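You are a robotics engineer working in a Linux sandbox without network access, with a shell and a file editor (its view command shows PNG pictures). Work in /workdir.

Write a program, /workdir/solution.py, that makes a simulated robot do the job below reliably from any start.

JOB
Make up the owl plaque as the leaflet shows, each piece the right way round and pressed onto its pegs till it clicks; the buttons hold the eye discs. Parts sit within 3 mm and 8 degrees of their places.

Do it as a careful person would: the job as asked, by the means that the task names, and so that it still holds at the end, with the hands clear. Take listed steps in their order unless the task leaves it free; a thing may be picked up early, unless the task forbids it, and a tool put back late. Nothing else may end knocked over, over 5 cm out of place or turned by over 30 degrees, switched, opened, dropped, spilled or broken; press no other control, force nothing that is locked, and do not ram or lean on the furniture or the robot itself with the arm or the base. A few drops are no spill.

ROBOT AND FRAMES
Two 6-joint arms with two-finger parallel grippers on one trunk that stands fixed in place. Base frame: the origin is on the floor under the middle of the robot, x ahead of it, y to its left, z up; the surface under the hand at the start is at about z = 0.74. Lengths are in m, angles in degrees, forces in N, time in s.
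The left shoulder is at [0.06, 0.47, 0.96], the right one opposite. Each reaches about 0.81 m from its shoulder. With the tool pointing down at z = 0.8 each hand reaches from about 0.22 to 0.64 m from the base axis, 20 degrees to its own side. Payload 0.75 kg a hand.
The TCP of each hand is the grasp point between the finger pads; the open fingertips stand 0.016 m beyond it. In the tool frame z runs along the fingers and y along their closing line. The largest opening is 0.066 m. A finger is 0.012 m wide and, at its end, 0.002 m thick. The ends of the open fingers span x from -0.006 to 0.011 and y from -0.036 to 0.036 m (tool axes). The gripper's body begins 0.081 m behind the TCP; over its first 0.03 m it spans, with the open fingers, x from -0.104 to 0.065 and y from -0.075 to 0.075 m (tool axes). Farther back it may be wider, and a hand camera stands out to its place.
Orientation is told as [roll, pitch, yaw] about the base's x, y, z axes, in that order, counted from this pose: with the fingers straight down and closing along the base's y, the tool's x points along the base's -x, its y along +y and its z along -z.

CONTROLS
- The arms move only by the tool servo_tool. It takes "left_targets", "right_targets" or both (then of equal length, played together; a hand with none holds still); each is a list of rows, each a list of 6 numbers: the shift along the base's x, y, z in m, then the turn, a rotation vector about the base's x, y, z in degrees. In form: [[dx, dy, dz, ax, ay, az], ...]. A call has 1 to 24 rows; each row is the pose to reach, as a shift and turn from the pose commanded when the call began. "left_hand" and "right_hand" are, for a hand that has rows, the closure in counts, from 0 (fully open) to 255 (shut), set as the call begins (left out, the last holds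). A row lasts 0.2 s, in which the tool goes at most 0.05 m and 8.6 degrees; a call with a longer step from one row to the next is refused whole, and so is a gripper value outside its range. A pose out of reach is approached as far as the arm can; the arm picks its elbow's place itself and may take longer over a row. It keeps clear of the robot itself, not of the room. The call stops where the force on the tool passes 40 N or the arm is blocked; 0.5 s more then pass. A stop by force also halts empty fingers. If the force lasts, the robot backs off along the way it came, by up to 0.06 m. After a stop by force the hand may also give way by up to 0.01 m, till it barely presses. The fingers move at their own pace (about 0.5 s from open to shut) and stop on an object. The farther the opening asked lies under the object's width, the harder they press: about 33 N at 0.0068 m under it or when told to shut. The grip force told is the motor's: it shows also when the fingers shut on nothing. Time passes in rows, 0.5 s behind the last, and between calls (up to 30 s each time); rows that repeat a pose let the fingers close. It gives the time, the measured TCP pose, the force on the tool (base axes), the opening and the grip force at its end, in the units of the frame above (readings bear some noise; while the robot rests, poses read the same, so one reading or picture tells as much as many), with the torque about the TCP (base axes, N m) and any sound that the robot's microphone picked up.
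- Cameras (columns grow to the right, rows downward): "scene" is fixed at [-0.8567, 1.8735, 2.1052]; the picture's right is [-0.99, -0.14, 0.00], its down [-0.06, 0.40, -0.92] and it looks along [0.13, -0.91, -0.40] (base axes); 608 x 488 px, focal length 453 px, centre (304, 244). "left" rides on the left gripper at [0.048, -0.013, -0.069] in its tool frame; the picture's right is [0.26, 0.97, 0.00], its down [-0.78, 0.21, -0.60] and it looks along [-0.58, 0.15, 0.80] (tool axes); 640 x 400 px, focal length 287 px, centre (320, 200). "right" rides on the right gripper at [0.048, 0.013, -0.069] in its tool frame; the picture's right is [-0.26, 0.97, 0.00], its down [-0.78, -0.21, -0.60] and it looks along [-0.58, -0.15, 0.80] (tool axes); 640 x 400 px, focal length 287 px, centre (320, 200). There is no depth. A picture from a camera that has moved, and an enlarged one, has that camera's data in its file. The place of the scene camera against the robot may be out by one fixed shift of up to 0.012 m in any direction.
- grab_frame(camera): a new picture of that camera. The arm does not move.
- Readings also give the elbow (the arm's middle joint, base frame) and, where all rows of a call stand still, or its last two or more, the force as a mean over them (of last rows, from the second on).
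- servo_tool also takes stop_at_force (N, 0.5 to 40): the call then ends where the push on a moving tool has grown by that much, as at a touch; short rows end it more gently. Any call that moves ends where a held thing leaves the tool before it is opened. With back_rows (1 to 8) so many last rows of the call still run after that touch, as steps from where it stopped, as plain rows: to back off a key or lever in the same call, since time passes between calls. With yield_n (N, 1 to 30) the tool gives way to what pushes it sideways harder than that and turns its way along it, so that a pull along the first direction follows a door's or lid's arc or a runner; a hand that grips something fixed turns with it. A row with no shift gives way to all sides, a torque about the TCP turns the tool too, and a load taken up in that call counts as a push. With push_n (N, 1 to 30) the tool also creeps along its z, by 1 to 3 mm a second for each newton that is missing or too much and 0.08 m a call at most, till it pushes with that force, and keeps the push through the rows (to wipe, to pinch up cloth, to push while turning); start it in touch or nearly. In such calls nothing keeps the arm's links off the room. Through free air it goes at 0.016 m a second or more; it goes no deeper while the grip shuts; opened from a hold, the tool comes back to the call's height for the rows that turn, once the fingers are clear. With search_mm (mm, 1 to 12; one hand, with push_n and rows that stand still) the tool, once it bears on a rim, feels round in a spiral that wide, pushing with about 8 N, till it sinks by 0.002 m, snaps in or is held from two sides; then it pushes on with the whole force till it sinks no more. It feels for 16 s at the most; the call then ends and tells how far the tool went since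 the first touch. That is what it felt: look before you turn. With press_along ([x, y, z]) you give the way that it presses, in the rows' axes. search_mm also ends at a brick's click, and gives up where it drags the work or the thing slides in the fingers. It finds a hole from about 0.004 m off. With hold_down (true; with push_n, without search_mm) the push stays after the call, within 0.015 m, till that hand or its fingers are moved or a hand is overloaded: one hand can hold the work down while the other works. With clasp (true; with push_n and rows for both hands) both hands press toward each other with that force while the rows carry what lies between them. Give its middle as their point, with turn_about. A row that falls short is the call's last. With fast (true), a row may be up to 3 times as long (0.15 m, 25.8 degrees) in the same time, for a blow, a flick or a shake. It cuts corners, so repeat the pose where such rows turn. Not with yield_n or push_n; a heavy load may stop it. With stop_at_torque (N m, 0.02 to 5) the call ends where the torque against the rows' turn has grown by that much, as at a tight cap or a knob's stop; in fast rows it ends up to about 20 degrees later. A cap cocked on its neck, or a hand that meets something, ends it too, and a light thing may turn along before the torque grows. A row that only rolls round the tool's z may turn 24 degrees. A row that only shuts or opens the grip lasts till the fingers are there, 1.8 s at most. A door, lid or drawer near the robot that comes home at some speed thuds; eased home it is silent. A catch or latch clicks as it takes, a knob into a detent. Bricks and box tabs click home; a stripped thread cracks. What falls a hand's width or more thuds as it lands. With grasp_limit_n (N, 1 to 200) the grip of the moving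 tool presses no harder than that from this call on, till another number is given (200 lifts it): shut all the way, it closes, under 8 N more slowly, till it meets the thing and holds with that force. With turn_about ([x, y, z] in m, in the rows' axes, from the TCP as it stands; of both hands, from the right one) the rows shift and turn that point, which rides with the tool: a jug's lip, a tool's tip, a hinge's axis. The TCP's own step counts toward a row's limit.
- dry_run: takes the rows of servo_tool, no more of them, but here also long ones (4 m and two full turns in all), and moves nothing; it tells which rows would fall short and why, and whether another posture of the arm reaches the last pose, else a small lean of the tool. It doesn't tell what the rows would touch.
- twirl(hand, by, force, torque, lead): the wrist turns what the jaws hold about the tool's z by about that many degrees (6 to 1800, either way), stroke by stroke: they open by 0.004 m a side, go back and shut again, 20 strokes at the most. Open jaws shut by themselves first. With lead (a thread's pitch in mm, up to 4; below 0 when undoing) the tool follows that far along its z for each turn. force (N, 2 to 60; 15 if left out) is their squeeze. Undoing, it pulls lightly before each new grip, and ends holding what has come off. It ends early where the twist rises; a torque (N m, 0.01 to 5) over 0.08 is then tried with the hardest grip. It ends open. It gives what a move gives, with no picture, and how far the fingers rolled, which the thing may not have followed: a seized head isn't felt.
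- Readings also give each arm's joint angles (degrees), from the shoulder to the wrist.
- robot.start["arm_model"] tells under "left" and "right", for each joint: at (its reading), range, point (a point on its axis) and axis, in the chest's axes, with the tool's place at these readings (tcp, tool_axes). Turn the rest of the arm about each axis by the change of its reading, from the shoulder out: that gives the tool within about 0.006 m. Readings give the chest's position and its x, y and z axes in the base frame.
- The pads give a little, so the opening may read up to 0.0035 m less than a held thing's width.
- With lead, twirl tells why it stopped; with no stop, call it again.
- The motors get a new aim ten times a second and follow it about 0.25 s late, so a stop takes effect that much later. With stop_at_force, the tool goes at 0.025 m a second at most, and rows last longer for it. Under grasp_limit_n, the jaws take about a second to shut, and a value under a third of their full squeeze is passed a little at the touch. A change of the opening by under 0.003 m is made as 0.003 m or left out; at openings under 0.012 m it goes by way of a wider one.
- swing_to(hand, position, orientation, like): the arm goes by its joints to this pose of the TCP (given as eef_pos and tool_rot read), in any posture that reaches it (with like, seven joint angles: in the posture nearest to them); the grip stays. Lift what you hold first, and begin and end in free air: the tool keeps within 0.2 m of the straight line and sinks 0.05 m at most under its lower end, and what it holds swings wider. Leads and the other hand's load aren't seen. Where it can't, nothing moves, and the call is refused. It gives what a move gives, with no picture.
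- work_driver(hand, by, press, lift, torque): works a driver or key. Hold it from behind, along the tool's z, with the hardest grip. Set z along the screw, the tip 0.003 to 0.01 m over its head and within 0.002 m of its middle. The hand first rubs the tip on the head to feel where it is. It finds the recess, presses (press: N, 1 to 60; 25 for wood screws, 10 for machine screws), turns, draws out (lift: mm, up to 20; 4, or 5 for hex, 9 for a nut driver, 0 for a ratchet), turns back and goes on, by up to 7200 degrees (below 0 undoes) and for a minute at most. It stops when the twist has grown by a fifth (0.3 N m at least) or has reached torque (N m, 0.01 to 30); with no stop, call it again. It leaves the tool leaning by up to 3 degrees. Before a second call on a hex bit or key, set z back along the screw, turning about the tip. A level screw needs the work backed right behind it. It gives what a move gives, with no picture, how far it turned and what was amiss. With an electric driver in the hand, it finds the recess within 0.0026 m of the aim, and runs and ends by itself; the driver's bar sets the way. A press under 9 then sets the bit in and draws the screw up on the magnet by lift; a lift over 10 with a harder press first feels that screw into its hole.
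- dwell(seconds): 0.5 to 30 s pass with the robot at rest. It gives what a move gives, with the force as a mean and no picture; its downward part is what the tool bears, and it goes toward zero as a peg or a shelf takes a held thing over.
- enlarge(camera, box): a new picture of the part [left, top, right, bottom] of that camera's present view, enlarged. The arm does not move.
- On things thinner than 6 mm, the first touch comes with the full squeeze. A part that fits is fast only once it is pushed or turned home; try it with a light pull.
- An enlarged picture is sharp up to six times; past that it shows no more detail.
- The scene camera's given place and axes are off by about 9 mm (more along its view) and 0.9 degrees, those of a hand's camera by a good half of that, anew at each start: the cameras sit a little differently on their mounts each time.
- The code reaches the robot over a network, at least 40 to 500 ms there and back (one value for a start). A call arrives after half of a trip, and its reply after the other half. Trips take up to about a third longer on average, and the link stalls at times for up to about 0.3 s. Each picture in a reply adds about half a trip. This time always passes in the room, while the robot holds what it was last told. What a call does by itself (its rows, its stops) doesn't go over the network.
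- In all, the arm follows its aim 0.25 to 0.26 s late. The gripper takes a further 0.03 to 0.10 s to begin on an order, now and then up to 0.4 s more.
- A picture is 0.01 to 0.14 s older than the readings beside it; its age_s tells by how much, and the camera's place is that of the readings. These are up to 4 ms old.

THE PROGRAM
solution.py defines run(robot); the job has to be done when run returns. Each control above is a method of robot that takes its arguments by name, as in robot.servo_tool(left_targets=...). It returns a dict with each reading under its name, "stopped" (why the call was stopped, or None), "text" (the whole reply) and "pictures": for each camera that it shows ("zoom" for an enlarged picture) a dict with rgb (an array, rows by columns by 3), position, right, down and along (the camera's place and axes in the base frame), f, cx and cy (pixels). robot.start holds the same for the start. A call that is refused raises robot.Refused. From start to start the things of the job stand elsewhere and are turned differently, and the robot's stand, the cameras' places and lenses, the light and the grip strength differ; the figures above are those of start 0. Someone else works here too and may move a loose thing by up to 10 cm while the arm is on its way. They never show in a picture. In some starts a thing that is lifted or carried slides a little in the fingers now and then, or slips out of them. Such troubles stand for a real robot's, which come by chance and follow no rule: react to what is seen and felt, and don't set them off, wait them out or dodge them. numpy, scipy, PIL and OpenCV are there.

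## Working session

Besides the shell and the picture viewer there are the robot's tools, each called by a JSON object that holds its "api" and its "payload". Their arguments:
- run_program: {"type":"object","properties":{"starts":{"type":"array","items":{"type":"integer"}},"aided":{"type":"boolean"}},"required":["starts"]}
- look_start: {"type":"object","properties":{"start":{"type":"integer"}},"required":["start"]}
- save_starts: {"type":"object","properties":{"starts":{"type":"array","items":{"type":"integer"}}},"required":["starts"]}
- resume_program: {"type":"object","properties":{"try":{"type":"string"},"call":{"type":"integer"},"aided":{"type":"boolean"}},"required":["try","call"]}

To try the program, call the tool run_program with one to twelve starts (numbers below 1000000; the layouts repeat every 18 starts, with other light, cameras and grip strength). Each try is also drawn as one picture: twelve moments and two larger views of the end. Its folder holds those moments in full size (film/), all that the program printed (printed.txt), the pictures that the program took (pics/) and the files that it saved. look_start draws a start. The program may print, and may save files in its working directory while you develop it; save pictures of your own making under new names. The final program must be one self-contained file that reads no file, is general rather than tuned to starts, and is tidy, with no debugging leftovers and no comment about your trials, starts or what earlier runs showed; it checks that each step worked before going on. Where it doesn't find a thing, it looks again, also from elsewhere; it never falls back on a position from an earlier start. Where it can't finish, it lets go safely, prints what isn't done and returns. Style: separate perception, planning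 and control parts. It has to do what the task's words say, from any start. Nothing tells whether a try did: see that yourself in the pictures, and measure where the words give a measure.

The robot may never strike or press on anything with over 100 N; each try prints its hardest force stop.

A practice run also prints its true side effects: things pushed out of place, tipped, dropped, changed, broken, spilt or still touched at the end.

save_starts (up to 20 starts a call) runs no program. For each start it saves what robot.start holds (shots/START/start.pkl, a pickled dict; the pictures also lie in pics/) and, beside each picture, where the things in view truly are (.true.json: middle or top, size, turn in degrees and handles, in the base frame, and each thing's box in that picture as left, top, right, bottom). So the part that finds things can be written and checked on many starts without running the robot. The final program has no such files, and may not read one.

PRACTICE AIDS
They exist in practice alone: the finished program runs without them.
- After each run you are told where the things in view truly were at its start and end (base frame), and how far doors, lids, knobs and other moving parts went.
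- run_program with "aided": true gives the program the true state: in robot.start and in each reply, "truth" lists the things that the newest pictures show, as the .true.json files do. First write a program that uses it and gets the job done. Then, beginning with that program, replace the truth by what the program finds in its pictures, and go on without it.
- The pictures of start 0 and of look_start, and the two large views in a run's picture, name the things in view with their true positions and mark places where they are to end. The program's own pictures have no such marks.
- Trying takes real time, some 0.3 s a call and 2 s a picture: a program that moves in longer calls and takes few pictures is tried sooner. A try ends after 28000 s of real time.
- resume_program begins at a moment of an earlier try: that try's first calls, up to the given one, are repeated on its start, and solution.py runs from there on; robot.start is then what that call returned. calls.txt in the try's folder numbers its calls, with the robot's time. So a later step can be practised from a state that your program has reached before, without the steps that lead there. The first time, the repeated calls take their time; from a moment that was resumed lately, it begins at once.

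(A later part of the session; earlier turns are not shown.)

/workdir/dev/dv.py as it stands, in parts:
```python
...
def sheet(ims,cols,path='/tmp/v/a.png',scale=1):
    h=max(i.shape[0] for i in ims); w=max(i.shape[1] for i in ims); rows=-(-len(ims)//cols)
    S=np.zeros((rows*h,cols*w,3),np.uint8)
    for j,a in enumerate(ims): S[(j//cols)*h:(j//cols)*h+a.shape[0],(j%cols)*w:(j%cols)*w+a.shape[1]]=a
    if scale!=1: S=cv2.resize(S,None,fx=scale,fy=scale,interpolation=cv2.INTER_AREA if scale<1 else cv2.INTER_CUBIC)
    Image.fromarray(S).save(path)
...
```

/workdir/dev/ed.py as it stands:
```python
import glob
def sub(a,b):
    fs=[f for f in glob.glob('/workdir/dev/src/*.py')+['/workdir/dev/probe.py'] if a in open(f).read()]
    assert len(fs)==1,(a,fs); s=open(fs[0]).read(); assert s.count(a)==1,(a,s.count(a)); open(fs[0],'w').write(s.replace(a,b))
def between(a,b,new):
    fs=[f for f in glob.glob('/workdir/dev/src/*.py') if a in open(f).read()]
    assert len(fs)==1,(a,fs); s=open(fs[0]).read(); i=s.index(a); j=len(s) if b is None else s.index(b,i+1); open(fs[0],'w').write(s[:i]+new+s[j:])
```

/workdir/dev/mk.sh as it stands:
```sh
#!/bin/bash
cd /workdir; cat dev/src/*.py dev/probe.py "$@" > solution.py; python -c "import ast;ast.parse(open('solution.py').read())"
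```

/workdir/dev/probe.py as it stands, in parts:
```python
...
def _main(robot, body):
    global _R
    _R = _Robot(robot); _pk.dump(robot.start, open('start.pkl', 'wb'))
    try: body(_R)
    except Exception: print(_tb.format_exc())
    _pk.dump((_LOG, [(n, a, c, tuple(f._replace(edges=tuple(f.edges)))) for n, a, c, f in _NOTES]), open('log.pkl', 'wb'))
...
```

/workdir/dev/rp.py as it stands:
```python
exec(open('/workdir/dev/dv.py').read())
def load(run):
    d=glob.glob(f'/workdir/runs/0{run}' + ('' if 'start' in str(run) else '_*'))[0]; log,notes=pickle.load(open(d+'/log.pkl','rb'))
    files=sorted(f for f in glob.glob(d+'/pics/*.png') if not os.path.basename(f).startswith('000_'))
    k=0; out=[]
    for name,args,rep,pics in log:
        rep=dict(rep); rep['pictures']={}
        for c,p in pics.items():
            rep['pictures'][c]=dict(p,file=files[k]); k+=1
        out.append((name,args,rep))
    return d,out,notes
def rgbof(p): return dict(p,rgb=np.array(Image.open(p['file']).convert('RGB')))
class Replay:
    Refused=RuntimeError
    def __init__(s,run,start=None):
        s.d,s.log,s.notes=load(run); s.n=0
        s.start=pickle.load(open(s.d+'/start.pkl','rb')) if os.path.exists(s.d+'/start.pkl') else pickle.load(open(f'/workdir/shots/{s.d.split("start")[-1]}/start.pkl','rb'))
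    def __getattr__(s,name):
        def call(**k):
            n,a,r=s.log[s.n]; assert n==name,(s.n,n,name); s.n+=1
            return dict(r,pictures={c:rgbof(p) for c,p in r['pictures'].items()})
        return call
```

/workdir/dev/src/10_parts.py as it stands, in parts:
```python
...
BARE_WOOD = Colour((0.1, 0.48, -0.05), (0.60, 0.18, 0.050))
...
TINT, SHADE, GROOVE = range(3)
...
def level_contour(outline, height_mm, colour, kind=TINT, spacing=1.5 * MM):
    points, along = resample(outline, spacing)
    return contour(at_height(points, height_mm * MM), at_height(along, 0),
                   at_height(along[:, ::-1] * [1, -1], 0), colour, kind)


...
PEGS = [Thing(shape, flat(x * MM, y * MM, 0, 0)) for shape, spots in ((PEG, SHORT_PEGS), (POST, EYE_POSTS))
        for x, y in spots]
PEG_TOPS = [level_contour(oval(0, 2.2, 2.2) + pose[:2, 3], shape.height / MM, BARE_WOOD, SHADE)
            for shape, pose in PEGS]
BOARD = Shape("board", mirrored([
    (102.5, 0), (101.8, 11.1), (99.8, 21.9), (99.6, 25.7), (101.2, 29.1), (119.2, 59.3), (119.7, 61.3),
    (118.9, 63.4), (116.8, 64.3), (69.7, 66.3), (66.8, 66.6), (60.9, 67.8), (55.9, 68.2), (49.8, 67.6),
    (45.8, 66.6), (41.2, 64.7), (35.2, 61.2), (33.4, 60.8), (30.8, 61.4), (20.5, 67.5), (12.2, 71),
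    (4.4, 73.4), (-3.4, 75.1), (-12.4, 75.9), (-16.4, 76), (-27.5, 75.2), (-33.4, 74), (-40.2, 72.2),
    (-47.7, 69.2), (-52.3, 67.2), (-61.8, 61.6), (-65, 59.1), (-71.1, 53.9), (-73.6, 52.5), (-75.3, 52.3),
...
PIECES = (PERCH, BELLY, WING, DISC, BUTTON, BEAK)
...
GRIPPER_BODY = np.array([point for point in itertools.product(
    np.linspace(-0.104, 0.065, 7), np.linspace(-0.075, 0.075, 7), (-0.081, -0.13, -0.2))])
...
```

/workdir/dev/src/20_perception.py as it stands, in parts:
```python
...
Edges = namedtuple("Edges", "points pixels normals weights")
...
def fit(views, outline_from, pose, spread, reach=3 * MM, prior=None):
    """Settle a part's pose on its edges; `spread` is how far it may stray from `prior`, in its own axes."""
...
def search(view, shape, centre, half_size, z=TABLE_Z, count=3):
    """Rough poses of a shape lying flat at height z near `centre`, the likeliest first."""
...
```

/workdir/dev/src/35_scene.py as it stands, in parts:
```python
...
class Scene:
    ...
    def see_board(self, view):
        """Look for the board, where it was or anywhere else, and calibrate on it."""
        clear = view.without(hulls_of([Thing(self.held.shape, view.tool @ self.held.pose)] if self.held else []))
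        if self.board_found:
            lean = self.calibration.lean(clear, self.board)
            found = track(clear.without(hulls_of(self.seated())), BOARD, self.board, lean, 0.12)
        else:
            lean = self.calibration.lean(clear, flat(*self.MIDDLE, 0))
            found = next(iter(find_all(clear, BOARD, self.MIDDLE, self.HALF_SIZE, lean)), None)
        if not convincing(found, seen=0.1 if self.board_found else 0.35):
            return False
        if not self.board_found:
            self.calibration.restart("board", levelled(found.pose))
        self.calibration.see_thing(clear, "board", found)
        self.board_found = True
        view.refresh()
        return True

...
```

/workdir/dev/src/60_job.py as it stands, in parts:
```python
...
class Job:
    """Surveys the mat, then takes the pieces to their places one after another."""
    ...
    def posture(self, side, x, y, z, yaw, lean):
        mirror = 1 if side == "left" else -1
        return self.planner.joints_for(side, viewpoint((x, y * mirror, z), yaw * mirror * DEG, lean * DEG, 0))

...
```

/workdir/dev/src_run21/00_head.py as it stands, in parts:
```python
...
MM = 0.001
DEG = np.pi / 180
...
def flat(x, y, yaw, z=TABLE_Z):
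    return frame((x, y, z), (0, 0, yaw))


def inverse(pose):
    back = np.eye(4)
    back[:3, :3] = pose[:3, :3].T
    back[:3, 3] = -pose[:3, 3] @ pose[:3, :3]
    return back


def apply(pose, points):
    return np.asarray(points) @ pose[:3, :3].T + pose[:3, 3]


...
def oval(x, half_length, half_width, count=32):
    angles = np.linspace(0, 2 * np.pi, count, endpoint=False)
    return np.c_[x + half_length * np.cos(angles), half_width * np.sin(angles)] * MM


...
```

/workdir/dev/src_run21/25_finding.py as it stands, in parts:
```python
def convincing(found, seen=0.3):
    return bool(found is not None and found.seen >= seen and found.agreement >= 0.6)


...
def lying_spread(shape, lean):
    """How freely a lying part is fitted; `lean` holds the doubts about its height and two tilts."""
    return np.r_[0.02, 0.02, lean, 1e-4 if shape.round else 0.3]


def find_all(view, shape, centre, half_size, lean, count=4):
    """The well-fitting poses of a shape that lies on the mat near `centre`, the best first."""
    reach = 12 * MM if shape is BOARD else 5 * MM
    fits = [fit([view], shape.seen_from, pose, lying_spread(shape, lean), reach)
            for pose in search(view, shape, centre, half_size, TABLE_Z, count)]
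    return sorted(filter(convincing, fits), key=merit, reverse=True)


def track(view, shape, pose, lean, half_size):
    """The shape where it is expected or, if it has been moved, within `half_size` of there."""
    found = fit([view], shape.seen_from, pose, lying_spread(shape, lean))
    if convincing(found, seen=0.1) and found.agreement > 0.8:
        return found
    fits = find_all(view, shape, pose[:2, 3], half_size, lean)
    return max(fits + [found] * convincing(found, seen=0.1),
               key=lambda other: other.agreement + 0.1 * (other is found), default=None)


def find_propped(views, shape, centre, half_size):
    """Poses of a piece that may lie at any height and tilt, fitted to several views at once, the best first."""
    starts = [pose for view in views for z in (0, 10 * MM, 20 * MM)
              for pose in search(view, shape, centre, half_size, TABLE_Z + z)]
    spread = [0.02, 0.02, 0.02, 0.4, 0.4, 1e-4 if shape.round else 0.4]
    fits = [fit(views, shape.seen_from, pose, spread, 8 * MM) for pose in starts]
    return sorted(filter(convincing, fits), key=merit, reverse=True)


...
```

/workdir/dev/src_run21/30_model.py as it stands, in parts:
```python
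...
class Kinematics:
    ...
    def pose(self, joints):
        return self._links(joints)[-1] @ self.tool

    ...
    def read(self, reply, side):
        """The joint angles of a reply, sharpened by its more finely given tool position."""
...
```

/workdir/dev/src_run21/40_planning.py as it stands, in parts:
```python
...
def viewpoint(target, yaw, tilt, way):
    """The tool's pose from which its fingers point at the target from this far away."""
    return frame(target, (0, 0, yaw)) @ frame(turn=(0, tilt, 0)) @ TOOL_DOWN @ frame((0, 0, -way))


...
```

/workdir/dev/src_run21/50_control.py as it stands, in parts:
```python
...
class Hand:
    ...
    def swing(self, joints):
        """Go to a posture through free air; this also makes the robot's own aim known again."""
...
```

```bash
cd /workdir; python - <<'E'
import pickle,numpy as np,glob
np.set_printoptions(precision=2,suppress=True,linewidth=200,floatmode='fixed',sign=' ')
o=pickle.load(open(sorted(glob.glob('runs/024*'))[0]+'/id.pkl','rb'))
for r in o[:28]+o[-14:]: print(r[0][0],r[2].ljust(5),r[3],r[4],r[5])
for tag in 'j2','wrist':
    a=np.array([r[4] for r in o if r[2]==tag]); print(tag,'rms',np.sqrt((a**2).mean(0)))
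E
```

```text
l j2    [ 0.00  0.15  0.00  0.00  0.00  0.00] [ 0.00  0.09  0.26  0.01 -0.22 -0.00] [-0.17 -0.21 -0.08 -0.06 -0.14 -0.24]
l j2    [ 0.00  0.15  0.00  0.00  0.00  0.00] [-0.09  0.11  0.21  0.02 -0.26 -0.10] [-0.08 -0.17 -0.28 -0.08  0.11 -0.14]
l j2    [ 0.00  0.15  0.00  0.00  0.00  0.00] [ 0.03  0.36  0.01 -0.04  0.29  0.02] [-0.11 -0.37 -0.29 -0.05 -0.17 -0.16]
l j2    [ 0.00  0.15  0.00  0.00  0.00  0.00] [-0.02  0.05 -0.02  0.05  0.01  0.03] [-0.09 -0.28 -0.27 -0.09 -0.19 -0.19]
l wrist [ 0.00  0.00  0.00  0.37  0.57  0.51] [ 0.00  0.01  0.03  0.12 -0.01  0.17] [-0.09 -0.28 -0.30  0.16  0.39  0.14]
l wrist [ 0.00  0.00  0.00  0.53  0.12 -0.46] [ 0.03  0.03  0.06  0.54  0.18 -0.31] [-0.12 -0.32 -0.36  0.15  0.33 -0.01]
l wrist [ 0.00  0.00  0.00  0.37 -0.25 -0.31] [-0.01  0.09  0.04  0.25  0.04 -0.06] [-0.11 -0.41 -0.39  0.28  0.05 -0.26]
l wrist [ 0.00  0.00  0.00  0.16 -0.44 -0.42] [-0.03  0.03 -0.01  0.28 -0.15 -0.23] [-0.09 -0.44 -0.39  0.16 -0.24 -0.45]
l wrist [ 0.00  0.00  0.00 -0.60  0.59  0.44] [ 0.02  0.02 -0.01 -0.09  0.02 -0.02] [-0.11 -0.46 -0.37 -0.35  0.33  0.01]
l wrist [ 0.00  0.00  0.00 -0.44  0.29  0.17] [-0.02 -0.03  0.06 -0.51  0.52  0.01] [-0.08 -0.42 -0.44 -0.28  0.10  0.17]
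l wrist [ 0.00  0.00  0.00  0.26  0.34  0.54] [-0.01  0.08 -0.07 -0.15  0.39  0.58] [-0.07 -0.50 -0.37  0.13  0.06  0.14]
l wrist [ 0.00  0.00  0.00  0.28 -0.39  0.26] [ 0.01  0.02  0.00  0.32 -0.21  0.33] [-0.09 -0.52 -0.38  0.09 -0.12  0.07]
l j2    [ 0.00  0.30  0.00  0.00  0.00  0.00] [-0.01  0.11  0.03 -0.01 -0.28  0.10] [-0.07 -0.33 -0.40  0.10  0.16 -0.03]
l j2    [ 0.00  0.30  0.00  0.00  0.00  0.00] [-0.00  0.23  0.00  0.12 -0.02 -0.08] [-0.07 -0.26 -0.41 -0.01  0.18  0.05]
l j2    [ 0.00  0.15  0.00  0.00  0.00  0.00] [-0.01  0.05 -0.05 -0.00  0.03 -0.00] [-0.33 -0.05 -1.04 -0.02  0.24 -0.13]
l j2    [ 0.00  0.15  0.00  0.00  0.00  0.00] [-0.00  0.17 -0.01  0.01 -0.03 -0.00] [-0.33 -0.07 -1.03 -0.03  0.27 -0.12]
l j2    [ 0.00  0.15  0.00  0.00  0.00  0.00] [-0.00  0.35 -0.13 -0.06  0.03  0.01] [-0.32 -0.26 -0.90  0.03  0.24 -0.13]
l j2    [ 0.00  0.15  0.00  0.00  0.00  0.00] [-0.01  0.04 -0.02 -0.00 -0.00 -0.00] [-0.31 -0.15 -0.88  0.04  0.24 -0.13]
l wrist [ 0.00  0.00  0.00 -0.49 -0.22 -0.54] [-0.02  0.19 -0.11 -0.47 -0.01 -0.20] [-0.29 -0.34 -0.78  0.02  0.03 -0.47]
l wrist [ 0.00  0.00  0.00  0.27 -0.18 -0.33] [-0.00  0.04 -0.07 -0.04 -0.01 -0.09] [-0.29 -0.38 -0.71  0.32 -0.14 -0.70]
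l wrist [ 0.00  0.00  0.00  0.13  0.30  0.20] [-0.14  0.07 -0.11  0.44  0.09 -0.43] [-0.15 -0.44 -0.60  0.01  0.07 -0.08]
l wrist [ 0.00  0.00  0.00 -0.39  0.25 -0.44] [ 0.00 -0.00 -0.02 -0.04  0.12 -0.39] [-0.15 -0.44 -0.58 -0.34  0.20 -0.13]
l wrist [ 0.00  0.00  0.00  0.28 -0.15  0.41] [-0.01  0.01 -0.02  0.02 -0.01  0.14] [-0.14 -0.45 -0.56 -0.07  0.06  0.15]
l wrist [ 0.00  0.00  0.00  0.32  0.58  0.35] [-0.05  0.02 -0.01  0.14  0.48  0.14] [-0.09 -0.47 -0.55  0.11  0.16  0.36]
l wrist [ 0.00  0.00  0.00 -0.60 -0.57  0.33] [ 0.03 -0.02  0.03 -0.16 -0.10  0.40] [-0.12 -0.46 -0.58 -0.33 -0.32  0.29]
l wrist [ 0.00  0.00  0.00  0.35  0.36  0.49] [-0.00  0.03 -0.05  0.00  0.02  0.70] [-0.12 -0.48 -0.53  0.01  0.02  0.08]
l j2    [ 0.00  0.30  0.00  0.00  0.00  0.00] [-0.02  0.02 -0.02  0.08 -0.29  0.07] [-0.09 -0.21 -0.51 -0.07  0.31  0.01]
l j2    [ 0.00  0.30  0.00  0.00  0.00  0.00] [-0.05  0.21  0.00  0.08  0.20 -0.20] [-0.04 -0.12 -0.51 -0.15  0.11  0.21]
r j2    [ 0.00  0.15  0.00  0.00  0.00  0.00] [ 0.13  0.25 -0.47 -0.17  0.33  0.10] [-0.03 -0.29 -0.86  0.27  0.20 -0.17]
r j2    [ 0.00  0.15  0.00  0.00  0.00  0.00] [ 0.00  0.50 -0.35 -0.04  0.33 -0.01] [-0.04 -0.64 -0.51  0.31 -0.12 -0.17]
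r j2    [ 0.00  0.15  0.00  0.00  0.00  0.00] [ 0.01  0.04 -0.07  0.00  0.02  0.01] [-0.05 -0.52 -0.44  0.31 -0.14 -0.18]
r j2    [ 0.00  0.15  0.00  0.00  0.00  0.00] [-0.01  0.04  0.27  0.04 -0.39 -0.03] [-0.03 -0.41 -0.71  0.27  0.25 -0.15]
r wrist [ 0.00  0.00  0.00  0.21  0.14 -0.38] [ 0.02  0.00  0.20  0.31  0.08 -0.48] [-0.06 -0.41 -0.91  0.17  0.30 -0.04]
r wrist [ 0.00  0.00  0.00  0.13 -0.49 -0.51] [-0.02  0.22 -0.41  0.34  0.09 -0.63] [-0.04 -0.64 -0.50 -0.04 -0.27  0.08]
r wrist [ 0.00  0.00  0.00  0.24 -0.28 -0.39] [-0.00  0.01 -0.02  0.00 -0.02  0.00] [-0.04 -0.65 -0.48  0.20 -0.53 -0.31]
r wrist [ 0.00  0.00  0.00 -0.28  0.42  0.44] [-0.02  0.10  0.01  0.01 -0.28 -0.02] [-0.02 -0.75 -0.48 -0.09  0.16  0.15]
r wrist [ 0.00  0.00  0.00  0.41  0.40 -0.27] [ 0.02 -0.02  0.16 -0.01  0.09  0.05] [-0.04 -0.73 -0.65  0.33  0.47 -0.17]
r wrist [ 0.00  0.00  0.00 -0.37  0.41 -0.41] [ 0.01 -0.02  0.01  0.02  0.42 -0.39] [-0.05 -0.71 -0.66 -0.06  0.46 -0.19]
r wrist [ 0.00  0.00  0.00  0.59 -0.31 -0.52] [-0.03  0.00  0.04  0.24  0.13 -0.44] [-0.02 -0.71 -0.70  0.29  0.02 -0.27]
r wrist [ 0.00  0.00  0.00  0.54  0.57 -0.23] [ 0.01  0.07 -0.10  0.24  0.14 -0.37] [-0.03 -0.78 -0.60  0.58  0.45 -0.13]
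r j2    [ 0.00  0.30  0.00  0.00  0.00  0.00] [ 0.02 -0.02  0.38  0.23 -0.20  0.01] [-0.06 -0.46 -0.98  0.35  0.65 -0.14]
r j2    [ 0.00  0.30  0.00  0.00  0.00  0.00] [-0.02  0.01  0.01  0.17  0.00  0.02] [-0.04 -0.18 -0.99  0.18  0.65 -0.16]
j2 rms [ 0.03  0.19  0.22  0.09  0.22  0.08]
wrist rms [ 0.03  0.10  0.18  0.28  0.33  0.32]
```

```bash
cd /workdir; cat > dev/resid.py <<'E'
exec(open('/workdir/dev/rp.py').read())
import re
def gather(runs):
    out={}
    for run in runs:
        d,log,notes=load(run); txt=open(d+'/printed.txt').read()
        for m,name,cam,f in notes:
            if name=='piece':
                g=re.search(r'\[%d\] piece ([a-z ]+) \('%m,txt)
                if not g: continue
                name=g.group(1)
            p=next(iter(log[m-1][2]['pictures'].values())); pose=f[0]; E=Edges(*f[1])
            if len(E.points)<10: continue
            loc=apply(inverse(cam)@pose,E.points); px=np.array([p['cx'],p['cy']])+p['f']*loc[:,:2]/loc[:,2:]
            r=np.sum((E.pixels-px)*E.normals,1); eye=apply(inverse(pose),cam[:3,3])
            out.setdefault(name,[]).append(np.c_[E.points,r,r*loc[:,2]/p['f'],E.weights/E.weights.max(),np.tile(eye,(len(r),1)),np.full(len(r),m)])
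    return {k:np.vstack(v) for k,v in out.items()}
SH={s.name:s for s in PIECES+(BOARD,)}
if __name__=='__main__':
  G=gather(sys.argv[1:])
  for name,A in G.items():
    s=SH[name]; dist,i=s._nearest.query(A[:,:2]); rim=dist<.6*MM
    e=A[:,6:9]-A[:,:3]; D=np.linalg.norm(e,axis=1); phi=np.degrees(np.arctan2(np.sum(e*s.rim.outward[i],1),e[:,2]))
    print('==',name,len(A))
    for lo,hi in zip([-90,-50,-35,-20,-8,0,8,20,35,50],[-50,-35,-20,-8,0,8,20,35,50,90]):
        k=rim&(phi>=lo)&(phi<hi)&(D<.17)
        if k.sum()>30: g=k&(np.abs(A[:,4])<1.5*MM); print(f'  phi {lo:4d}..{hi:3d} n {k.sum():6d} agree {np.mean(A[k,5]>.4):.2f} median {np.median(A[g,4])/MM:5.2f} q25 {np.percentile(A[g,4],25)/MM:5.2f} q75 {np.percentile(A[g,4],75)/MM:5.2f}')
    k=~rim&(D<.17)
    if k.any(): print('  marks n',k.sum(),'agree %.2f'%np.mean(A[k,5]>.4),'median %.2f'%(np.median(A[k,4])/MM))
E
python dev/resid.py 21 22_start0 22_start1 22_start2 22_start4
```

```text
== board 33587
  phi  -90..-50 n     77 agree 1.00 median  0.01 q25 -0.03 q75  0.08
  phi  -50..-35 n   1703 agree 0.98 median  0.01 q25 -0.05 q75  0.07
  phi  -35..-20 n   2080 agree 0.95 median -0.00 q25 -0.08 q75  0.06
  phi  -20.. -8 n   3373 agree 0.99 median -0.01 q25 -0.06 q75  0.04
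  phi   -8..  0 n   1629 agree 0.99 median -0.02 q25 -0.09 q75  0.03
  phi    0..  8 n   1378 agree 0.84 median  0.01 q25 -0.05 q75  0.07
  phi    8.. 20 n    146 agree 1.00 median  0.01 q25 -0.03 q75  0.06
  phi   20.. 35 n    611 agree 1.00 median  0.00 q25 -0.05 q75  0.05
  marks n 2986 agree 0.90 median -0.15
== perch 19850
  phi  -90..-50 n    325 agree 1.00 median  0.15 q25  0.11 q75  0.20
  phi  -50..-35 n    416 agree 1.00 median  0.07 q25  0.02 q75  0.11
  phi  -35..-20 n    256 agree 0.96 median -0.02 q25 -0.08 q75  0.02
  phi  -20.. -8 n   4759 agree 0.86 median  0.01 q25 -0.04 q75  0.05
  phi   -8..  0 n    527 agree 0.89 median  0.03 q25 -0.06 q75  0.10
  phi    0..  8 n   4495 agree 0.60 median  0.04 q25 -0.21 q75  0.30
  marks n 9072 agree 0.71 median -0.02
== belly 1179
  phi  -50..-35 n    172 agree 1.00 median  0.04 q25  0.01 q75  0.07
  phi  -35..-20 n    294 agree 1.00 median  0.00 q25 -0.05 q75  0.04
  phi  -20.. -8 n    371 agree 0.99 median -0.04 q25 -0.12 q75  0.04
  phi   -8..  0 n    177 agree 0.92 median -0.16 q25 -0.30 q75 -0.03
  phi    0..  8 n    154 agree 0.83 median  0.13 q25  0.01 q75  0.25
== beak 276
  phi  -35..-20 n     59 agree 0.98 median  0.00 q25 -0.02 q75  0.08
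  phi   -8..  0 n     44 agree 0.98 median -0.02 q25 -0.05 q75  0.01
  phi    0..  8 n     38 agree 0.89 median  0.03 q25 -0.07 q75  0.31
  phi    8.. 20 n     49 agree 0.98 median  0.01 q25 -0.13 q75  0.11
  phi   20.. 35 n     45 agree 0.84 median -0.08 q25 -0.20 q75  0.13
== wing 1352
  phi  -50..-35 n    117 agree 1.00 median  0.06 q25  0.03 q75  0.09
  phi  -35..-20 n    171 agree 1.00 median -0.01 q25 -0.05 q75  0.03
  phi  -20.. -8 n    536 agree 0.99 median -0.02 q25 -0.15 q75  0.05
  phi   -8..  0 n    156 agree 0.98 median -0.06 q25 -0.19 q75  0.03
  phi    0..  8 n    342 agree 0.78 median -0.05 q25 -0.30 q75  0.15
== eye disc 2088
  phi  -50..-35 n    152 agree 1.00 median  0.03 q25 -0.00 q75  0.07
  phi  -35..-20 n    434 agree 0.98 median -0.01 q25 -0.09 q75  0.05
  phi  -20.. -8 n    435 agree 0.95 median -0.04 q25 -0.15 q75  0.03
  phi   -8..  0 n    241 agree 0.99 median -0.16 q25 -0.26 q75 -0.00
  phi    0..  8 n    221 agree 0.96 median  0.12 q25  0.04 q75  0.18
  phi    8.. 20 n    217 agree 1.00 median  0.04 q25  0.00 q75  0.07
  marks n 378 agree 1.00 median 0.00
== eye button 1353
  phi  -35..-20 n    140 agree 0.84 median -0.11 q25 -0.27 q75  0.04
  phi  -20.. -8 n    397 agree 0.91 median -0.02 q25 -0.20 q75  0.05
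  phi   -8..  0 n    195 agree 0.77 median  0.09 q25 -0.18 q75  0.17
  phi    0..  8 n    129 agree 0.94 median -0.06 q25 -0.17 q75  0.06
  marks n 449 agree 0.94 median -0.02
```

```bash
cd /workdir; head -30 runs/023_start2/printed.txt >/dev/null; grep -E "piece in board|first touch" runs/023_start2/printed.txt | cut -c1-150; cat > /tmp/r2.py <<'E'
import sys; __name__='x'
exec(open('/workdir/dev/resid.py').read())
G=gather(sys.argv[1:]); A=G['board']; A=A[A[:,2]>12*MM]
C=np.array([p[:2,3] for s,p in PEGS]); i=np.linalg.norm(A[:,None,:2]-C,axis=-1).argmin(1); out=A[:,:2]-C[i]; out/=np.linalg.norm(out,axis=1,keepdims=True)
e=A[:,6:9]-A[:,:3]; D=np.linalg.norm(e,axis=1); phi=np.degrees(np.arctan2(np.sum(e[:,:2]*out,1),e[:,2]))
for dl,dh in (0,.125),(.125,.17),(.17,.25):
  print('D',dl,dh)
  for lo,hi in zip([-90,-50,-35,-20,-8,8,20,35,50],[-50,-35,-20,-8,8,20,35,50,90]):
    k=(phi>=lo)&(phi<hi)&(D>dl)&(D<dh)
    if k.sum()>20: g=k&(A[:,5]>.02); print(f'  phi {lo:4d}..{hi:3d} n {k.sum():6d} agree {np.mean(A[k,5]>.4):.2f} median {np.median(A[g,4])/MM:5.2f} q25 {np.percentile(A[g,4],25)/MM:5.2f} q75 {np.percentile(A[g,4],75)/MM:5.2f}')
for j in range(len(C)):
    k=(i==j)&(D<.2)&(A[:,5]>.3); X=np.c_[out[k],np.ones(k.sum())]; print(C[j]/MM,k.sum(),np.linalg.lstsq(X,A[k,4]/MM,rcond=None)[0])
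E
python /tmp/r2.py 21 22_start0 22_start1 22_start2 22_start4
cat > /tmp/z1.py <<'E'
exec(open('/workdir/dev/rp.py').read())
ims=[]
for run,n,x,y in [('22_start2',62,208,172),('22_start2',62,60,35),('22_start2',62,35,212),('22_start1',64,222,116),('22_start1',64,105,86),('22_start2',165,395,72),('22_start2',165,510,45),('22_start4',507,145,88)]:
    d,log,notes=load(run); p=next(iter(log[n-1][2]['pictures'].values())); im=rgbof(p)['rgb']
    c=im[y-26:y+26,x-26:x+26]; c=cv2.resize(c,None,fx=6,fy=6,interpolation=cv2.INTER_CUBIC); ims.append(c)
sheet(ims,4)
E
python /tmp/z1.py
```

```text
before piece in board [-0.49 -0.45  5.97 -0.66 -0.08 -0.68] (0.3415 -0.0186 0.7400 yaw 169.4 tilt 0.0)
  [62] servo_tool stopped=stopped in row 2 (right hand): it sank and bears again, or is held from two sides; the commanded pose is now the measured on
after search piece in board [0.23 0.16 0.99 0.12 0.13 0.3 ] (0.3398 -0.0208 0.7400 yaw 168.3 tilt 0.0)
lifted piece in board [ 3.99  6.    1.37  0.83 -0.85  0.23] (0.3398 -0.0208 0.7400 yaw 168.3 tilt 0.0)
landed piece in board [-0.4  -3.18  6.71 -0.24  0.03 -0.69] (0.3372 -0.0239 0.7400 yaw 169.1 tilt 0.0)
  [72] servo_tool stopped=None ['the right tool went since the first touch: [0.0009, 0.002, -0.0013]']
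after search piece in board [ 0.29 -2.31  5.97  0.44  0.88 -0.88] (0.3408 -0.0191 0.7400 yaw 168.8 tilt 0.0)
lifted piece in board [ 3.97  3.44  6.59  1.49 -0.06 -0.96] (0.3408 -0.0191 0.7400 yaw 168.8 tilt 0.0)
landed piece in board [-1.62  0.84  7.2  -0.46  0.55 -0.17] (0.3408 -0.0191 0.7400 yaw 168.8 tilt 0.0)
  [81] servo_tool stopped=None ['the right tool went since the first touch: [0.0003, 0.003, -0.0014]']
after search piece in board [-2.08 -2.92  6.4   0.5   0.26 -0.52] (0.3408 -0.0191 0.7400 yaw 168.8 tilt 0.0)
lifted piece in board [ 1.87  2.85  7.34  1.41 -1.28 -0.88] (0.3408 -0.0191 0.7400 yaw 168.8 tilt 0.0)
landed piece in board [-2.41 -3.51  7.74 -0.64  0.06  0.05] (0.3408 -0.0191 0.7400 yaw 168.8 tilt 0.0)
  [90] servo_tool stopped=None ['the right tool went since the first touch: [-0.001, -0.0004, -0.0024]']
after search piece in board [-2.82 -3.64  3.51 -3.57  1.23  0.05] (0.3408 -0.0191 0.7400 yaw 168.8 tilt 0.0)
lifted piece in board [ 0.71  1.6   4.43 -2.37  0.17  0.1 ] (0.3408 -0.0191 0.7400 yaw 168.8 tilt 0.0)
landed piece in board [-0.53 -0.37  6.3  -0.07 -0.08  0.01] (0.3408 -0.0191 0.7400 yaw 168.8 tilt 0.0)
D 0 0.125
  phi  -50..-35 n     57 agree 0.93 median -0.23 q25 -0.32 q75 -0.11
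  phi  -35..-20 n    161 agree 0.88 median -0.19 q25 -0.31 q75 -0.07
  phi  -20.. -8 n     99 agree 0.71 median -0.13 q25 -0.25 q75 -0.01
  phi   -8..  8 n    137 agree 0.64 median -0.15 q25 -0.26 q75 -0.05
  phi    8.. 20 n    110 agree 0.81 median -0.13 q25 -0.27 q75 -0.06
  phi   20.. 35 n    155 agree 0.96 median -0.10 q25 -0.17 q75 -0.00
  phi   35.. 50 n     52 agree 0.98 median -0.11 q25 -0.18 q75 -0.01
D 0.125 0.17
  phi  -90..-50 n     96 agree 1.00 median -0.08 q25 -0.13 q75 -0.04
  phi  -50..-35 n    221 agree 0.98 median -0.15 q25 -0.29 q75 -0.08
  phi  -35..-20 n    366 agree 0.91 median -0.18 q25 -0.26 q75 -0.08
  phi  -20.. -8 n    224 agree 0.87 median -0.20 q25 -0.31 q75 -0.09
  phi   -8..  8 n    397 agree 0.90 median -0.20 q25 -0.30 q75 -0.09
  phi    8.. 20 n    241 agree 0.87 median -0.18 q25 -0.26 q75 -0.09
  phi   20.. 35 n    332 agree 0.93 median -0.13 q25 -0.20 q75 -0.04
  phi   35.. 50 n    230 agree 1.00 median -0.13 q25 -0.19 q75 -0.06
  phi   50.. 90 n     85 agree 1.00 median -0.09 q25 -0.13 q75 -0.06
D 0.17 0.25
  phi  -90..-50 n     92 agree 0.95 median -0.06 q25 -0.12 q75  0.00
  phi  -50..-35 n    110 agree 0.97 median -0.18 q25 -0.26 q75 -0.09
  phi  -35..-20 n    284 agree 0.98 median -0.24 q25 -0.38 q75 -0.09
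  phi  -20.. -8 n    307 agree 0.99 median -0.22 q25 -0.33 q75 -0.06
  phi   -8..  8 n    454 agree 0.98 median -0.20 q25 -0.31 q75 -0.07
  phi    8.. 20 n    344 agree 0.99 median -0.13 q25 -0.23 q75 -0.04
  phi   20.. 35 n    226 agree 0.97 median -0.05 q25 -0.19 q75  0.03
  phi   35.. 50 n    115 agree 0.97 median -0.10 q25 -0.20 q75 -0.02
  phi   50.. 90 n     69 agree 1.00 median -0.03 q25 -0.14 q75  0.05
[-90.  36.] 80 [ 0.27 -0.05 -0.21]
[-90. -36.] 67 [ 0.17 -0.01 -0.16]
[-51.   0.] 506 [ 0.09 -0.03 -0.15]
[-9.  0.] 649 [ 0.03 -0.01 -0.15]
[29.  0.] 571 [-0.03  0.03 -0.16]
[-28.  51.] 401 [ 0.05 -0.1  -0.17]
[ 2. 51.] 231 [-0.06 -0.04 -0.15]
[-28. -51.] 476 [ 0.05  0.08 -0.15]
[  2. -51.] 420 [-0.04  0.06 -0.14]
[63. 31.] 234 [ 0.09  0.05 -0.13]
[ 63. -31.] 240 [ 0.1  -0.03 -0.11]
```

View /tmp/v/a.png

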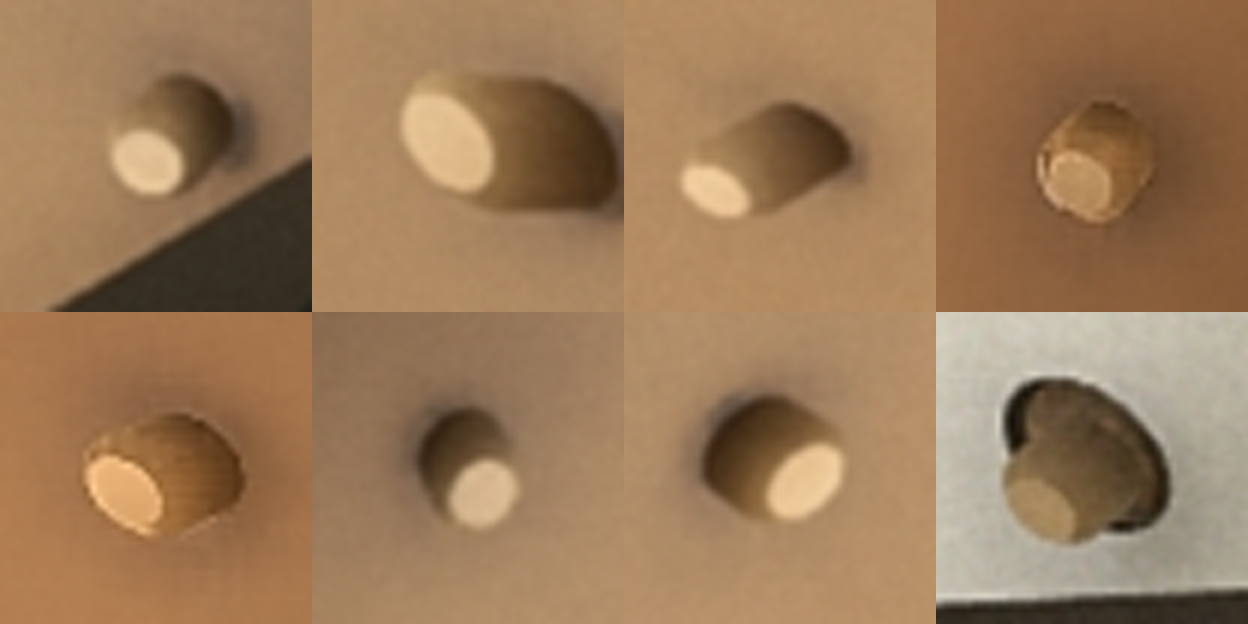

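```bash
cd /workdir; cp -r dev/src dev/src_run22; python - <<'E'
exec(open('dev/ed.py').read())
sub("level_contour(oval(0, 2.2, 2.2) + pose[:2, 3], shape.height / MM, BARE_WOOD, SHADE)","level_contour(oval(0, 2.05, 2.05) + pose[:2, 3], shape.height / MM, BARE_WOOD, SHADE, 0.9 * MM)")
between("def track(","def find_propped",'''def track(view, shape, pose, lean, half_size):
    """The shape where it is expected, a little way off if it has been pushed, or else within `half_size`."""
    def settled(shifts):
        fits = [fit([view], shape.seen_from, pose @ flat(x, y, 0, 0), lying_spread(shape, lean)) for x, y in shifts]
        return [found for found in fits if convincing(found, LEAST_SEEN)]

    fits = settled([(0, 0)])
    for more in (lambda: settled(oval(0, 4, 4, 6)), lambda: find_all(view, shape, pose[:2, 3], half_size, lean)):
        if not any(found.agreement > 0.8 for found in fits):
            fits += more()
    return max(fits, key=lambda found: found.agreement + 0.05 * (found is fits[0]), default=None)


''')
sub('''def convincing(found, seen=0.3):''','''LEAST_SEEN = 0.05


def convincing(found, seen=0.3):''')
sub("seen=0.1 if self.board_found else 0.35","LEAST_SEEN if self.board_found else 0.35")
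E
cat > dev/x8.py <<'E'
def _body(robot):
    job = Job(robot); out = []
    for side in ('right',):
        hand = job.hands[side]; hand.swing(job.posture(side, 0.33, 0.1, 0.9, 0, 0)); job.hand = hand
        for y in (0.0, 0.12, 0.25):
          for yaw in (0, 45, 90, 135, 180, -45, -90, -135):
            for tilt in (0, -16, 16):
                start = hand.arm.pose(hand.aim)
                xs = np.arange(0.33, 0.10, -0.01)
                tools = np.array([viewpoint((x, -y, 0.77), -yaw * DEG, tilt * DEG, 0) for x in xs])
                rows = np.array([np.r_[t[:3, 3] - start[:3, 3], Rotation.from_matrix(t[:3, :3] @ start[:3, :3].T).as_rotvec() / DEG] for t in tools])
                try: r = robot._r.dry_run(**{side + '_targets': rows.tolist()}); txt = r['text']
                except robot.Refused as e: txt = str(e)
                out.append((y, yaw, tilt, txt)); print(y, yaw, tilt, txt[:400].replace('\n', ' | '))
def run(robot): _main(robot, _body)
E
dev/mk.sh dev/x8.py
```

```text
(no output)
```

{"api": "run_program", "payload": {"starts": [0]}}

```text
start 0: the program ran to its end; ended at 17 s after 73 calls; force stops 0; side effects: none; picture: runs/025_start0/film.png
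truly, at the start (base frame, m): owl back board middle [0.296, 0.022, 0.753], turned -99.0 degrees; eye disc middle [0.454, 0.223, 0.745], turned -84.0 degrees; eye disc middle [0.427, -0.113, 0.745], turned 11.0 degrees; owl belly middle [0.337, 0.201, 0.745], turned -84.0 degrees; owl wing middle [0.443, 0.307, 0.745], turned -127.0 degrees; owl wing middle [0.34, -0.178, 0.745], turned 76.0 degrees; eye button middle [0.428, -0.336, 0.745], turned -80.0 degrees; eye button middle [0.326, -0.109, 0.745], turned 138.0 degrees; owl leaflet middle [0.622, 0.053, 0.873], turned -89.0 degrees
truly, at the end (base frame, m): owl back board middle [0.296, 0.022, 0.753], turned -99.0 degrees; eye disc middle [0.454, 0.223, 0.745], turned -84.0 degrees; eye disc middle [0.427, -0.113, 0.745], turned 11.0 degrees; owl perch middle [0.246, -0.194, 0.745], turned -82.0 degrees; owl belly middle [0.337, 0.201, 0.745], turned -84.0 degrees; owl wing middle [0.443, 0.307, 0.745], turned -127.0 degrees; owl wing middle [0.34, -0.178, 0.745], turned 76.0 degrees; eye button middle [0.428, -0.336, 0.745], turned -80.0 degrees; eye button middle [0.326, -0.109, 0.745], turned 138.0 degrees; owl leaflet middle [0.622, 0.053, 0.873], turned -89.0 degrees
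 hand would fall short: row 16, 17, 18, 19, 20, 21, 22, 23 (row 16: the arm would meet the robot's body; short by 0.01 m and 0.0 degrees; no clear posture reaches the last pose from here)
0.25 180 16 right hand would fall short: row 1, 2, 3, 4, 5, 6, 7, 8, 9, 10, 11, 12, 13, 14, 15, 16, 17, 18, 19, 20, 21, 22, 23 (row 1: joint 6 at its end (1 is at the shoulder); short by 0.063 m and 57.0 degrees; no clear posture reaches the last pose from here)
0.25 -45 0 right hand would fall short: row 11, 12, 13, 14, 15, 16, 17, 18, 19, 20, 21, 22, 23 (row 11: the arm would meet the robot's body; short by 0.01 m and 0.0 degrees; no clear posture reaches the last pose from here)
0.25 -45 -16 right hand would fall short: row 10, 11, 12, 13, 14, 15, 16, 17, 18, 19, 20, 21, 22, 23 (row 10: the arm would meet the robot's body; short by 0.013 m and 0.0 degrees; no clear posture reaches the last pose from here)
0.25 -45 16 right hand would fall short: row 12, 13, 14, 15, 16, 17, 18, 19, 20, 21, 22, 23 (row 12: the arm would meet the robot's body; short by 0.01 m and 0.0 degrees; no clear posture reaches the last pose from here)
0.25 -90 0 right hand would fall short: row 11, 12, 13, 14, 15, 16, 17, 18, 19, 20, 21, 22, 23 (row 11: the arm would meet the robot's body; short by 0.009 m and 0.0 degrees; no clear posture reaches the last pose from here)
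0.25 -90 -16 right hand would fall short: row 10, 11, 12, 13, 14, 15, 16, 17, 18, 19, 20, 21, 22, 23 (row 10: the arm would meet the robot's body; short by 0.01 m and 0.0 degrees; no clear posture reaches the last pose from here)
0.25 -90 16 right hand would fall short: row 10, 11, 12, 13, 14, 15, 16, 17, 18, 19, 20, 21, 22, 23 (row 10: the arm would meet the robot's body; short by 0.011 m and 0.0 degrees; no clear posture reaches the last pose from here)
0.25 -135 0 right hand would fall short: row 11, 12, 13, 14, 15, 16, 17, 18, 19, 20, 21, 22, 23 (row 11: the arm would meet the robot's body; short by 0.009 m and 0.0 degrees; no clear posture reaches the last pose from here)
0.25 -135 -16 right hand would fall short: row 12, 13, 14, 15, 16, 17, 18, 19, 20, 21, 22, 23 (row 12: the arm would meet the robot's body; short by 0.009 m and 0.0 degrees; no clear posture reaches the last pose from here)
0.25 -135 16 right hand would fall short: row 7, 8, 9, 10, 11, 12, 13, 14, 15, 16, 17, 18, 19, 20, 21, 22, 23 (row 7: the arm would meet the robot's body; short by 0.01 m and 0.0 degrees; no clear posture reaches the last pose from here)
```

```bash
cd /workdir; cut -c1-420 runs/025_start0/printed.txt | head -8
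```

```text
0.0 0 0 right hand would fall short: row 14, 15, 16, 17, 18, 19, 20, 21, 22, 23 (row 14: the arm would meet the robot's body; short by 0.006 m and 0.0 degrees; no clear posture reaches the last pose from here)
0.0 0 -16 right hand would fall short: row 8, 9, 10, 11, 12, 13, 14, 15, 16, 17, 18, 19, 20, 21, 22, 23 (row 8: the arm would meet the robot's body; short by 0.004 m and 0.0 degrees; no clear posture reaches the last pose from here)
0.0 0 16 right hand would fall short: row 16, 17, 18, 19, 20, 21, 22, 23 (row 16: the arm would meet the robot's body; short by 0.012 m and 0.0 degrees; no clear posture reaches the last pose from here)
0.0 45 0 right hand would fall short: row 11, 12, 13, 14, 15, 16, 17, 18, 19, 20, 21, 22, 23 (row 11: the arm would meet the robot's body; short by 0.01 m and 0.0 degrees; no clear posture reaches the last pose from here)
0.0 45 -16 right hand would fall short: row 9, 10, 11, 12, 13, 14, 15, 16, 17, 18, 19, 20, 21, 22, 23 (row 9: the arm would meet the robot's body; short by 0.004 m and 0.0 degrees; no clear posture reaches the last pose from here)
0.0 45 16 right hand would fall short: row 12, 13, 14, 15, 16, 17, 18, 19, 20, 21, 22, 23 (row 12: the arm would meet the robot's body; short by 0.01 m and 0.0 degrees; no clear posture reaches the last pose from here)
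0.0 90 0 right hand would fall short: row 11, 12, 13, 14, 15, 16, 17, 18, 19, 20, 21, 22, 23 (row 11: the arm would meet the robot's body; short by 0.009 m and 0.0 degrees; no clear posture reaches the last pose from here)
0.0 90 -16 right hand would fall short: row 10, 11, 12, 13, 14, 15, 16, 17, 18, 19, 20, 21, 22, 23 (row 10: the arm would meet the robot's body; short by 0.01 m and 0.0 degrees; no clear posture reaches the last pose from here)
```

```bash
cd /workdir; cat > /tmp/b1.py <<'E'
exec(open('/workdir/dev/dv.py').read())
import re
R=[]
for l in open('runs/025_start0/printed.txt'):
    m=re.match(r'(\S+) (\S+) (\S+) .*\(row (\d+): (.*?);',l)
    if m and 'body' in m.group(5): R.append((float(m.group(1)),float(m.group(2)),float(m.group(3)),0.33-0.01*(int(m.group(4))-1)+.005))
    else: print(l[:20], m and m.group(4,5))
R=np.array(R)
for y in 0,.12,.25:
    print(y,[ (int(yaw),[round(r[3],3) for t in (-16,0,16) for r in R if tuple(r[:3])==(y,yaw,t)]) for yaw in (0,45,90,135,180,-135,-90,-45)])
# direction of -x in tool axes and support
for r in R[R[:,0]==.12]:
    T=viewpoint((r[3],-r[0],.77),-r[1]*DEG,r[2]*DEG,0); print(r,'dir',-T[0,:3],'body min x',[round(apply(T,GRIPPER_BODY[GRIPPER_BODY[:,2]==z])[:,0].min(),3) for z in (-.081,-.13,-.2)])
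E
python /tmp/b1.py
```

```text
0.0 135 0 right hand ('1', 'joint 6 at its end (1 is at the shoulder)')
0.0 135 -16 right ha ('1', 'joint 6 at its end (1 is at the shoulder)')
0.0 135 16 right han ('1', 'joint 6 at its end (1 is at the shoulder)')
0.0 180 16 right han ('1', 'joint 6 at its end (1 is at the shoulder)')
0.12 135 0 right han ('1', 'joint 6 at its end (1 is at the shoulder)')
0.12 135 -16 right h ('1', 'joint 6 at its end (1 is at the shoulder)')
0.12 135 16 right ha ('1', 'joint 6 at its end (1 is at the shoulder)')
0.12 180 16 right ha ('1', 'joint 6 at its end (1 is at the shoulder)')
0.25 135 0 right han ('6', 'joint 6 at its end (1 is at the shoulder)')
0.25 135 -16 right h ('3', 'joint 6 at its end (1 is at the shoulder)')
0.25 180 16 right ha ('1', 'joint 6 at its end (1 is at the shoulder)')
0 [(0, [np.float64(0.265), np.float64(0.205), np.float64(0.185)]), (45, [np.float64(0.255), np.float64(0.235), np.float64(0.225)]), (90, [np.float64(0.245), np.float64(0.235), np.float64(0.245)]), (135, []), (180, [np.float64(0.185), np.float64(0.205)]), (-135, [np.float64(0.225), np.float64(0.235), np.float64(0.275)]), (-90, [np.float64(0.245), np.float64(0.235), np.float64(0.245)]), (-45, [np.float64(0.255), np.float64(0.235), np.float64(0.225)])]
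0.12 [(0, [np.float64(0.265), np.float64(0.205), np.float64(0.185)]), (45, [np.float64(0.255), np.float64(0.235), np.float64(0.225)]), (90, [np.float64(0.245), np.float64(0.235), np.float64(0.245)]), (135, []), (180, [np.float64(0.185), np.float64(0.205)]), (-135, [np.float64(0.225), np.float64(0.235), np.float64(0.275)]), (-90, [np.float64(0.245), np.float64(0.235), np.float64(0.245)]), (-45, [np.float64(0.255), np.float64(0.235), np.float64(0.225)])]
0.25 [(0, [np.float64(0.265), np.float64(0.205), np.float64(0.185)]), (45, [np.float64(0.255), np.float64(0.235), np.float64(0.225)]), (90, [np.float64(0.245), np.float64(0.235), np.float64(0.245)]), (135, [np.float64(0.275)]), (180, [np.float64(0.185), np.float64(0.205)]), (-135, [np.float64(0.225), np.float64(0.235), np.float64(0.275)]), (-90, [np.float64(0.245), np.float64(0.235), np.float64(0.245)]), (-45, [np.float64(0.245), np.float64(0.235), np.float64(0.225)])]
[0.12 0.   0.   0.21] dir [ 1. -0. -0.] body min x [np.float64(0.14), np.float64(0.14), np.float64(0.14)]
[  0.12   0.   -16.     0.27] dir [ 0.96 -0.   -0.28] body min x [np.float64(0.18), np.float64(0.167), np.float64(0.147)]
[ 0.12  0.   16.    0.19] dir [ 0.96 -0.    0.28] body min x [np.float64(0.145), np.float64(0.158), np.float64(0.178)]
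[ 0.12 45.    0.    0.24] dir [ 0.71 -0.71 -0.  ] body min x [np.float64(0.136), np.float64(0.136), np.float64(0.136)]
[  0.12  45.   -16.     0.26] dir [ 0.68 -0.71 -0.19] body min x [np.float64(0.142), np.float64(0.132), np.float64(0.119)]
[ 0.12 45.   16.    0.23] dir [ 0.68 -0.71  0.19] body min x [np.float64(0.144), np.float64(0.153), np.float64(0.167)]
[ 0.12 90.    0.    0.24] dir [ 0. -1. -0.] body min x [np.float64(0.16), np.float64(0.16), np.float64(0.16)]
[  0.12  90.   -16.     0.25] dir [ 0. -1. -0.] body min x [np.float64(0.17), np.float64(0.17), np.float64(0.17)]
[ 0.12 90.   16.    0.25] dir [ 0. -1.  0.] body min x [np.float64(0.17), np.float64(0.17), np.float64(0.17)]
[  0.12 180.     0.     0.21] dir [-1. -0. -0.] body min x [np.float64(0.101), np.float64(0.101), np.float64(0.101)]
[  0.12 180.   -16.     0.19] dir [-0.96 -0.    0.28] body min x [np.float64(0.107), np.float64(0.121), np.float64(0.14)]
[  0.12 -45.     0.     0.24] dir [ 0.71  0.71 -0.  ] body min x [np.float64(0.136), np.float64(0.136), np.float64(0.136)]
[  0.12 -45.   -16.     0.26] dir [ 0.68  0.71 -0.19] body min x [np.float64(0.142), np.float64(0.132), np.float64(0.119)]
[  0.12 -45.    16.     0.23] dir [0.68 0.71 0.19] body min x [np.float64(0.144), np.float64(0.153), np.float64(0.167)]
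[  0.12 -90.     0.     0.24] dir [ 0.  1. -0.] body min x [np.float64(0.16), np.float64(0.16), np.float64(0.16)]
[  0.12 -90.   -16.     0.25] dir [ 0.  1. -0.] body min x [np.float64(0.17), np.float64(0.17), np.float64(0.17)]
[  0.12 -90.    16.     0.25] dir [0. 1. 0.] body min x [np.float64(0.17), np.float64(0.17), np.float64(0.17)]
[   0.12 -135.      0.      0.24] dir [-0.71  0.71 -0.  ] body min x [np.float64(0.108), np.float64(0.108), np.float64(0.108)]
[   0.12 -135.    -16.      0.23] dir [-0.68  0.71  0.19] body min x [np.float64(0.117), np.float64(0.127), np.float64(0.14)]
[   0.12 -135.     16.      0.28] dir [-0.68  0.71 -0.19] body min x [np.float64(0.135), np.float64(0.126), np.float64(0.112)]
```

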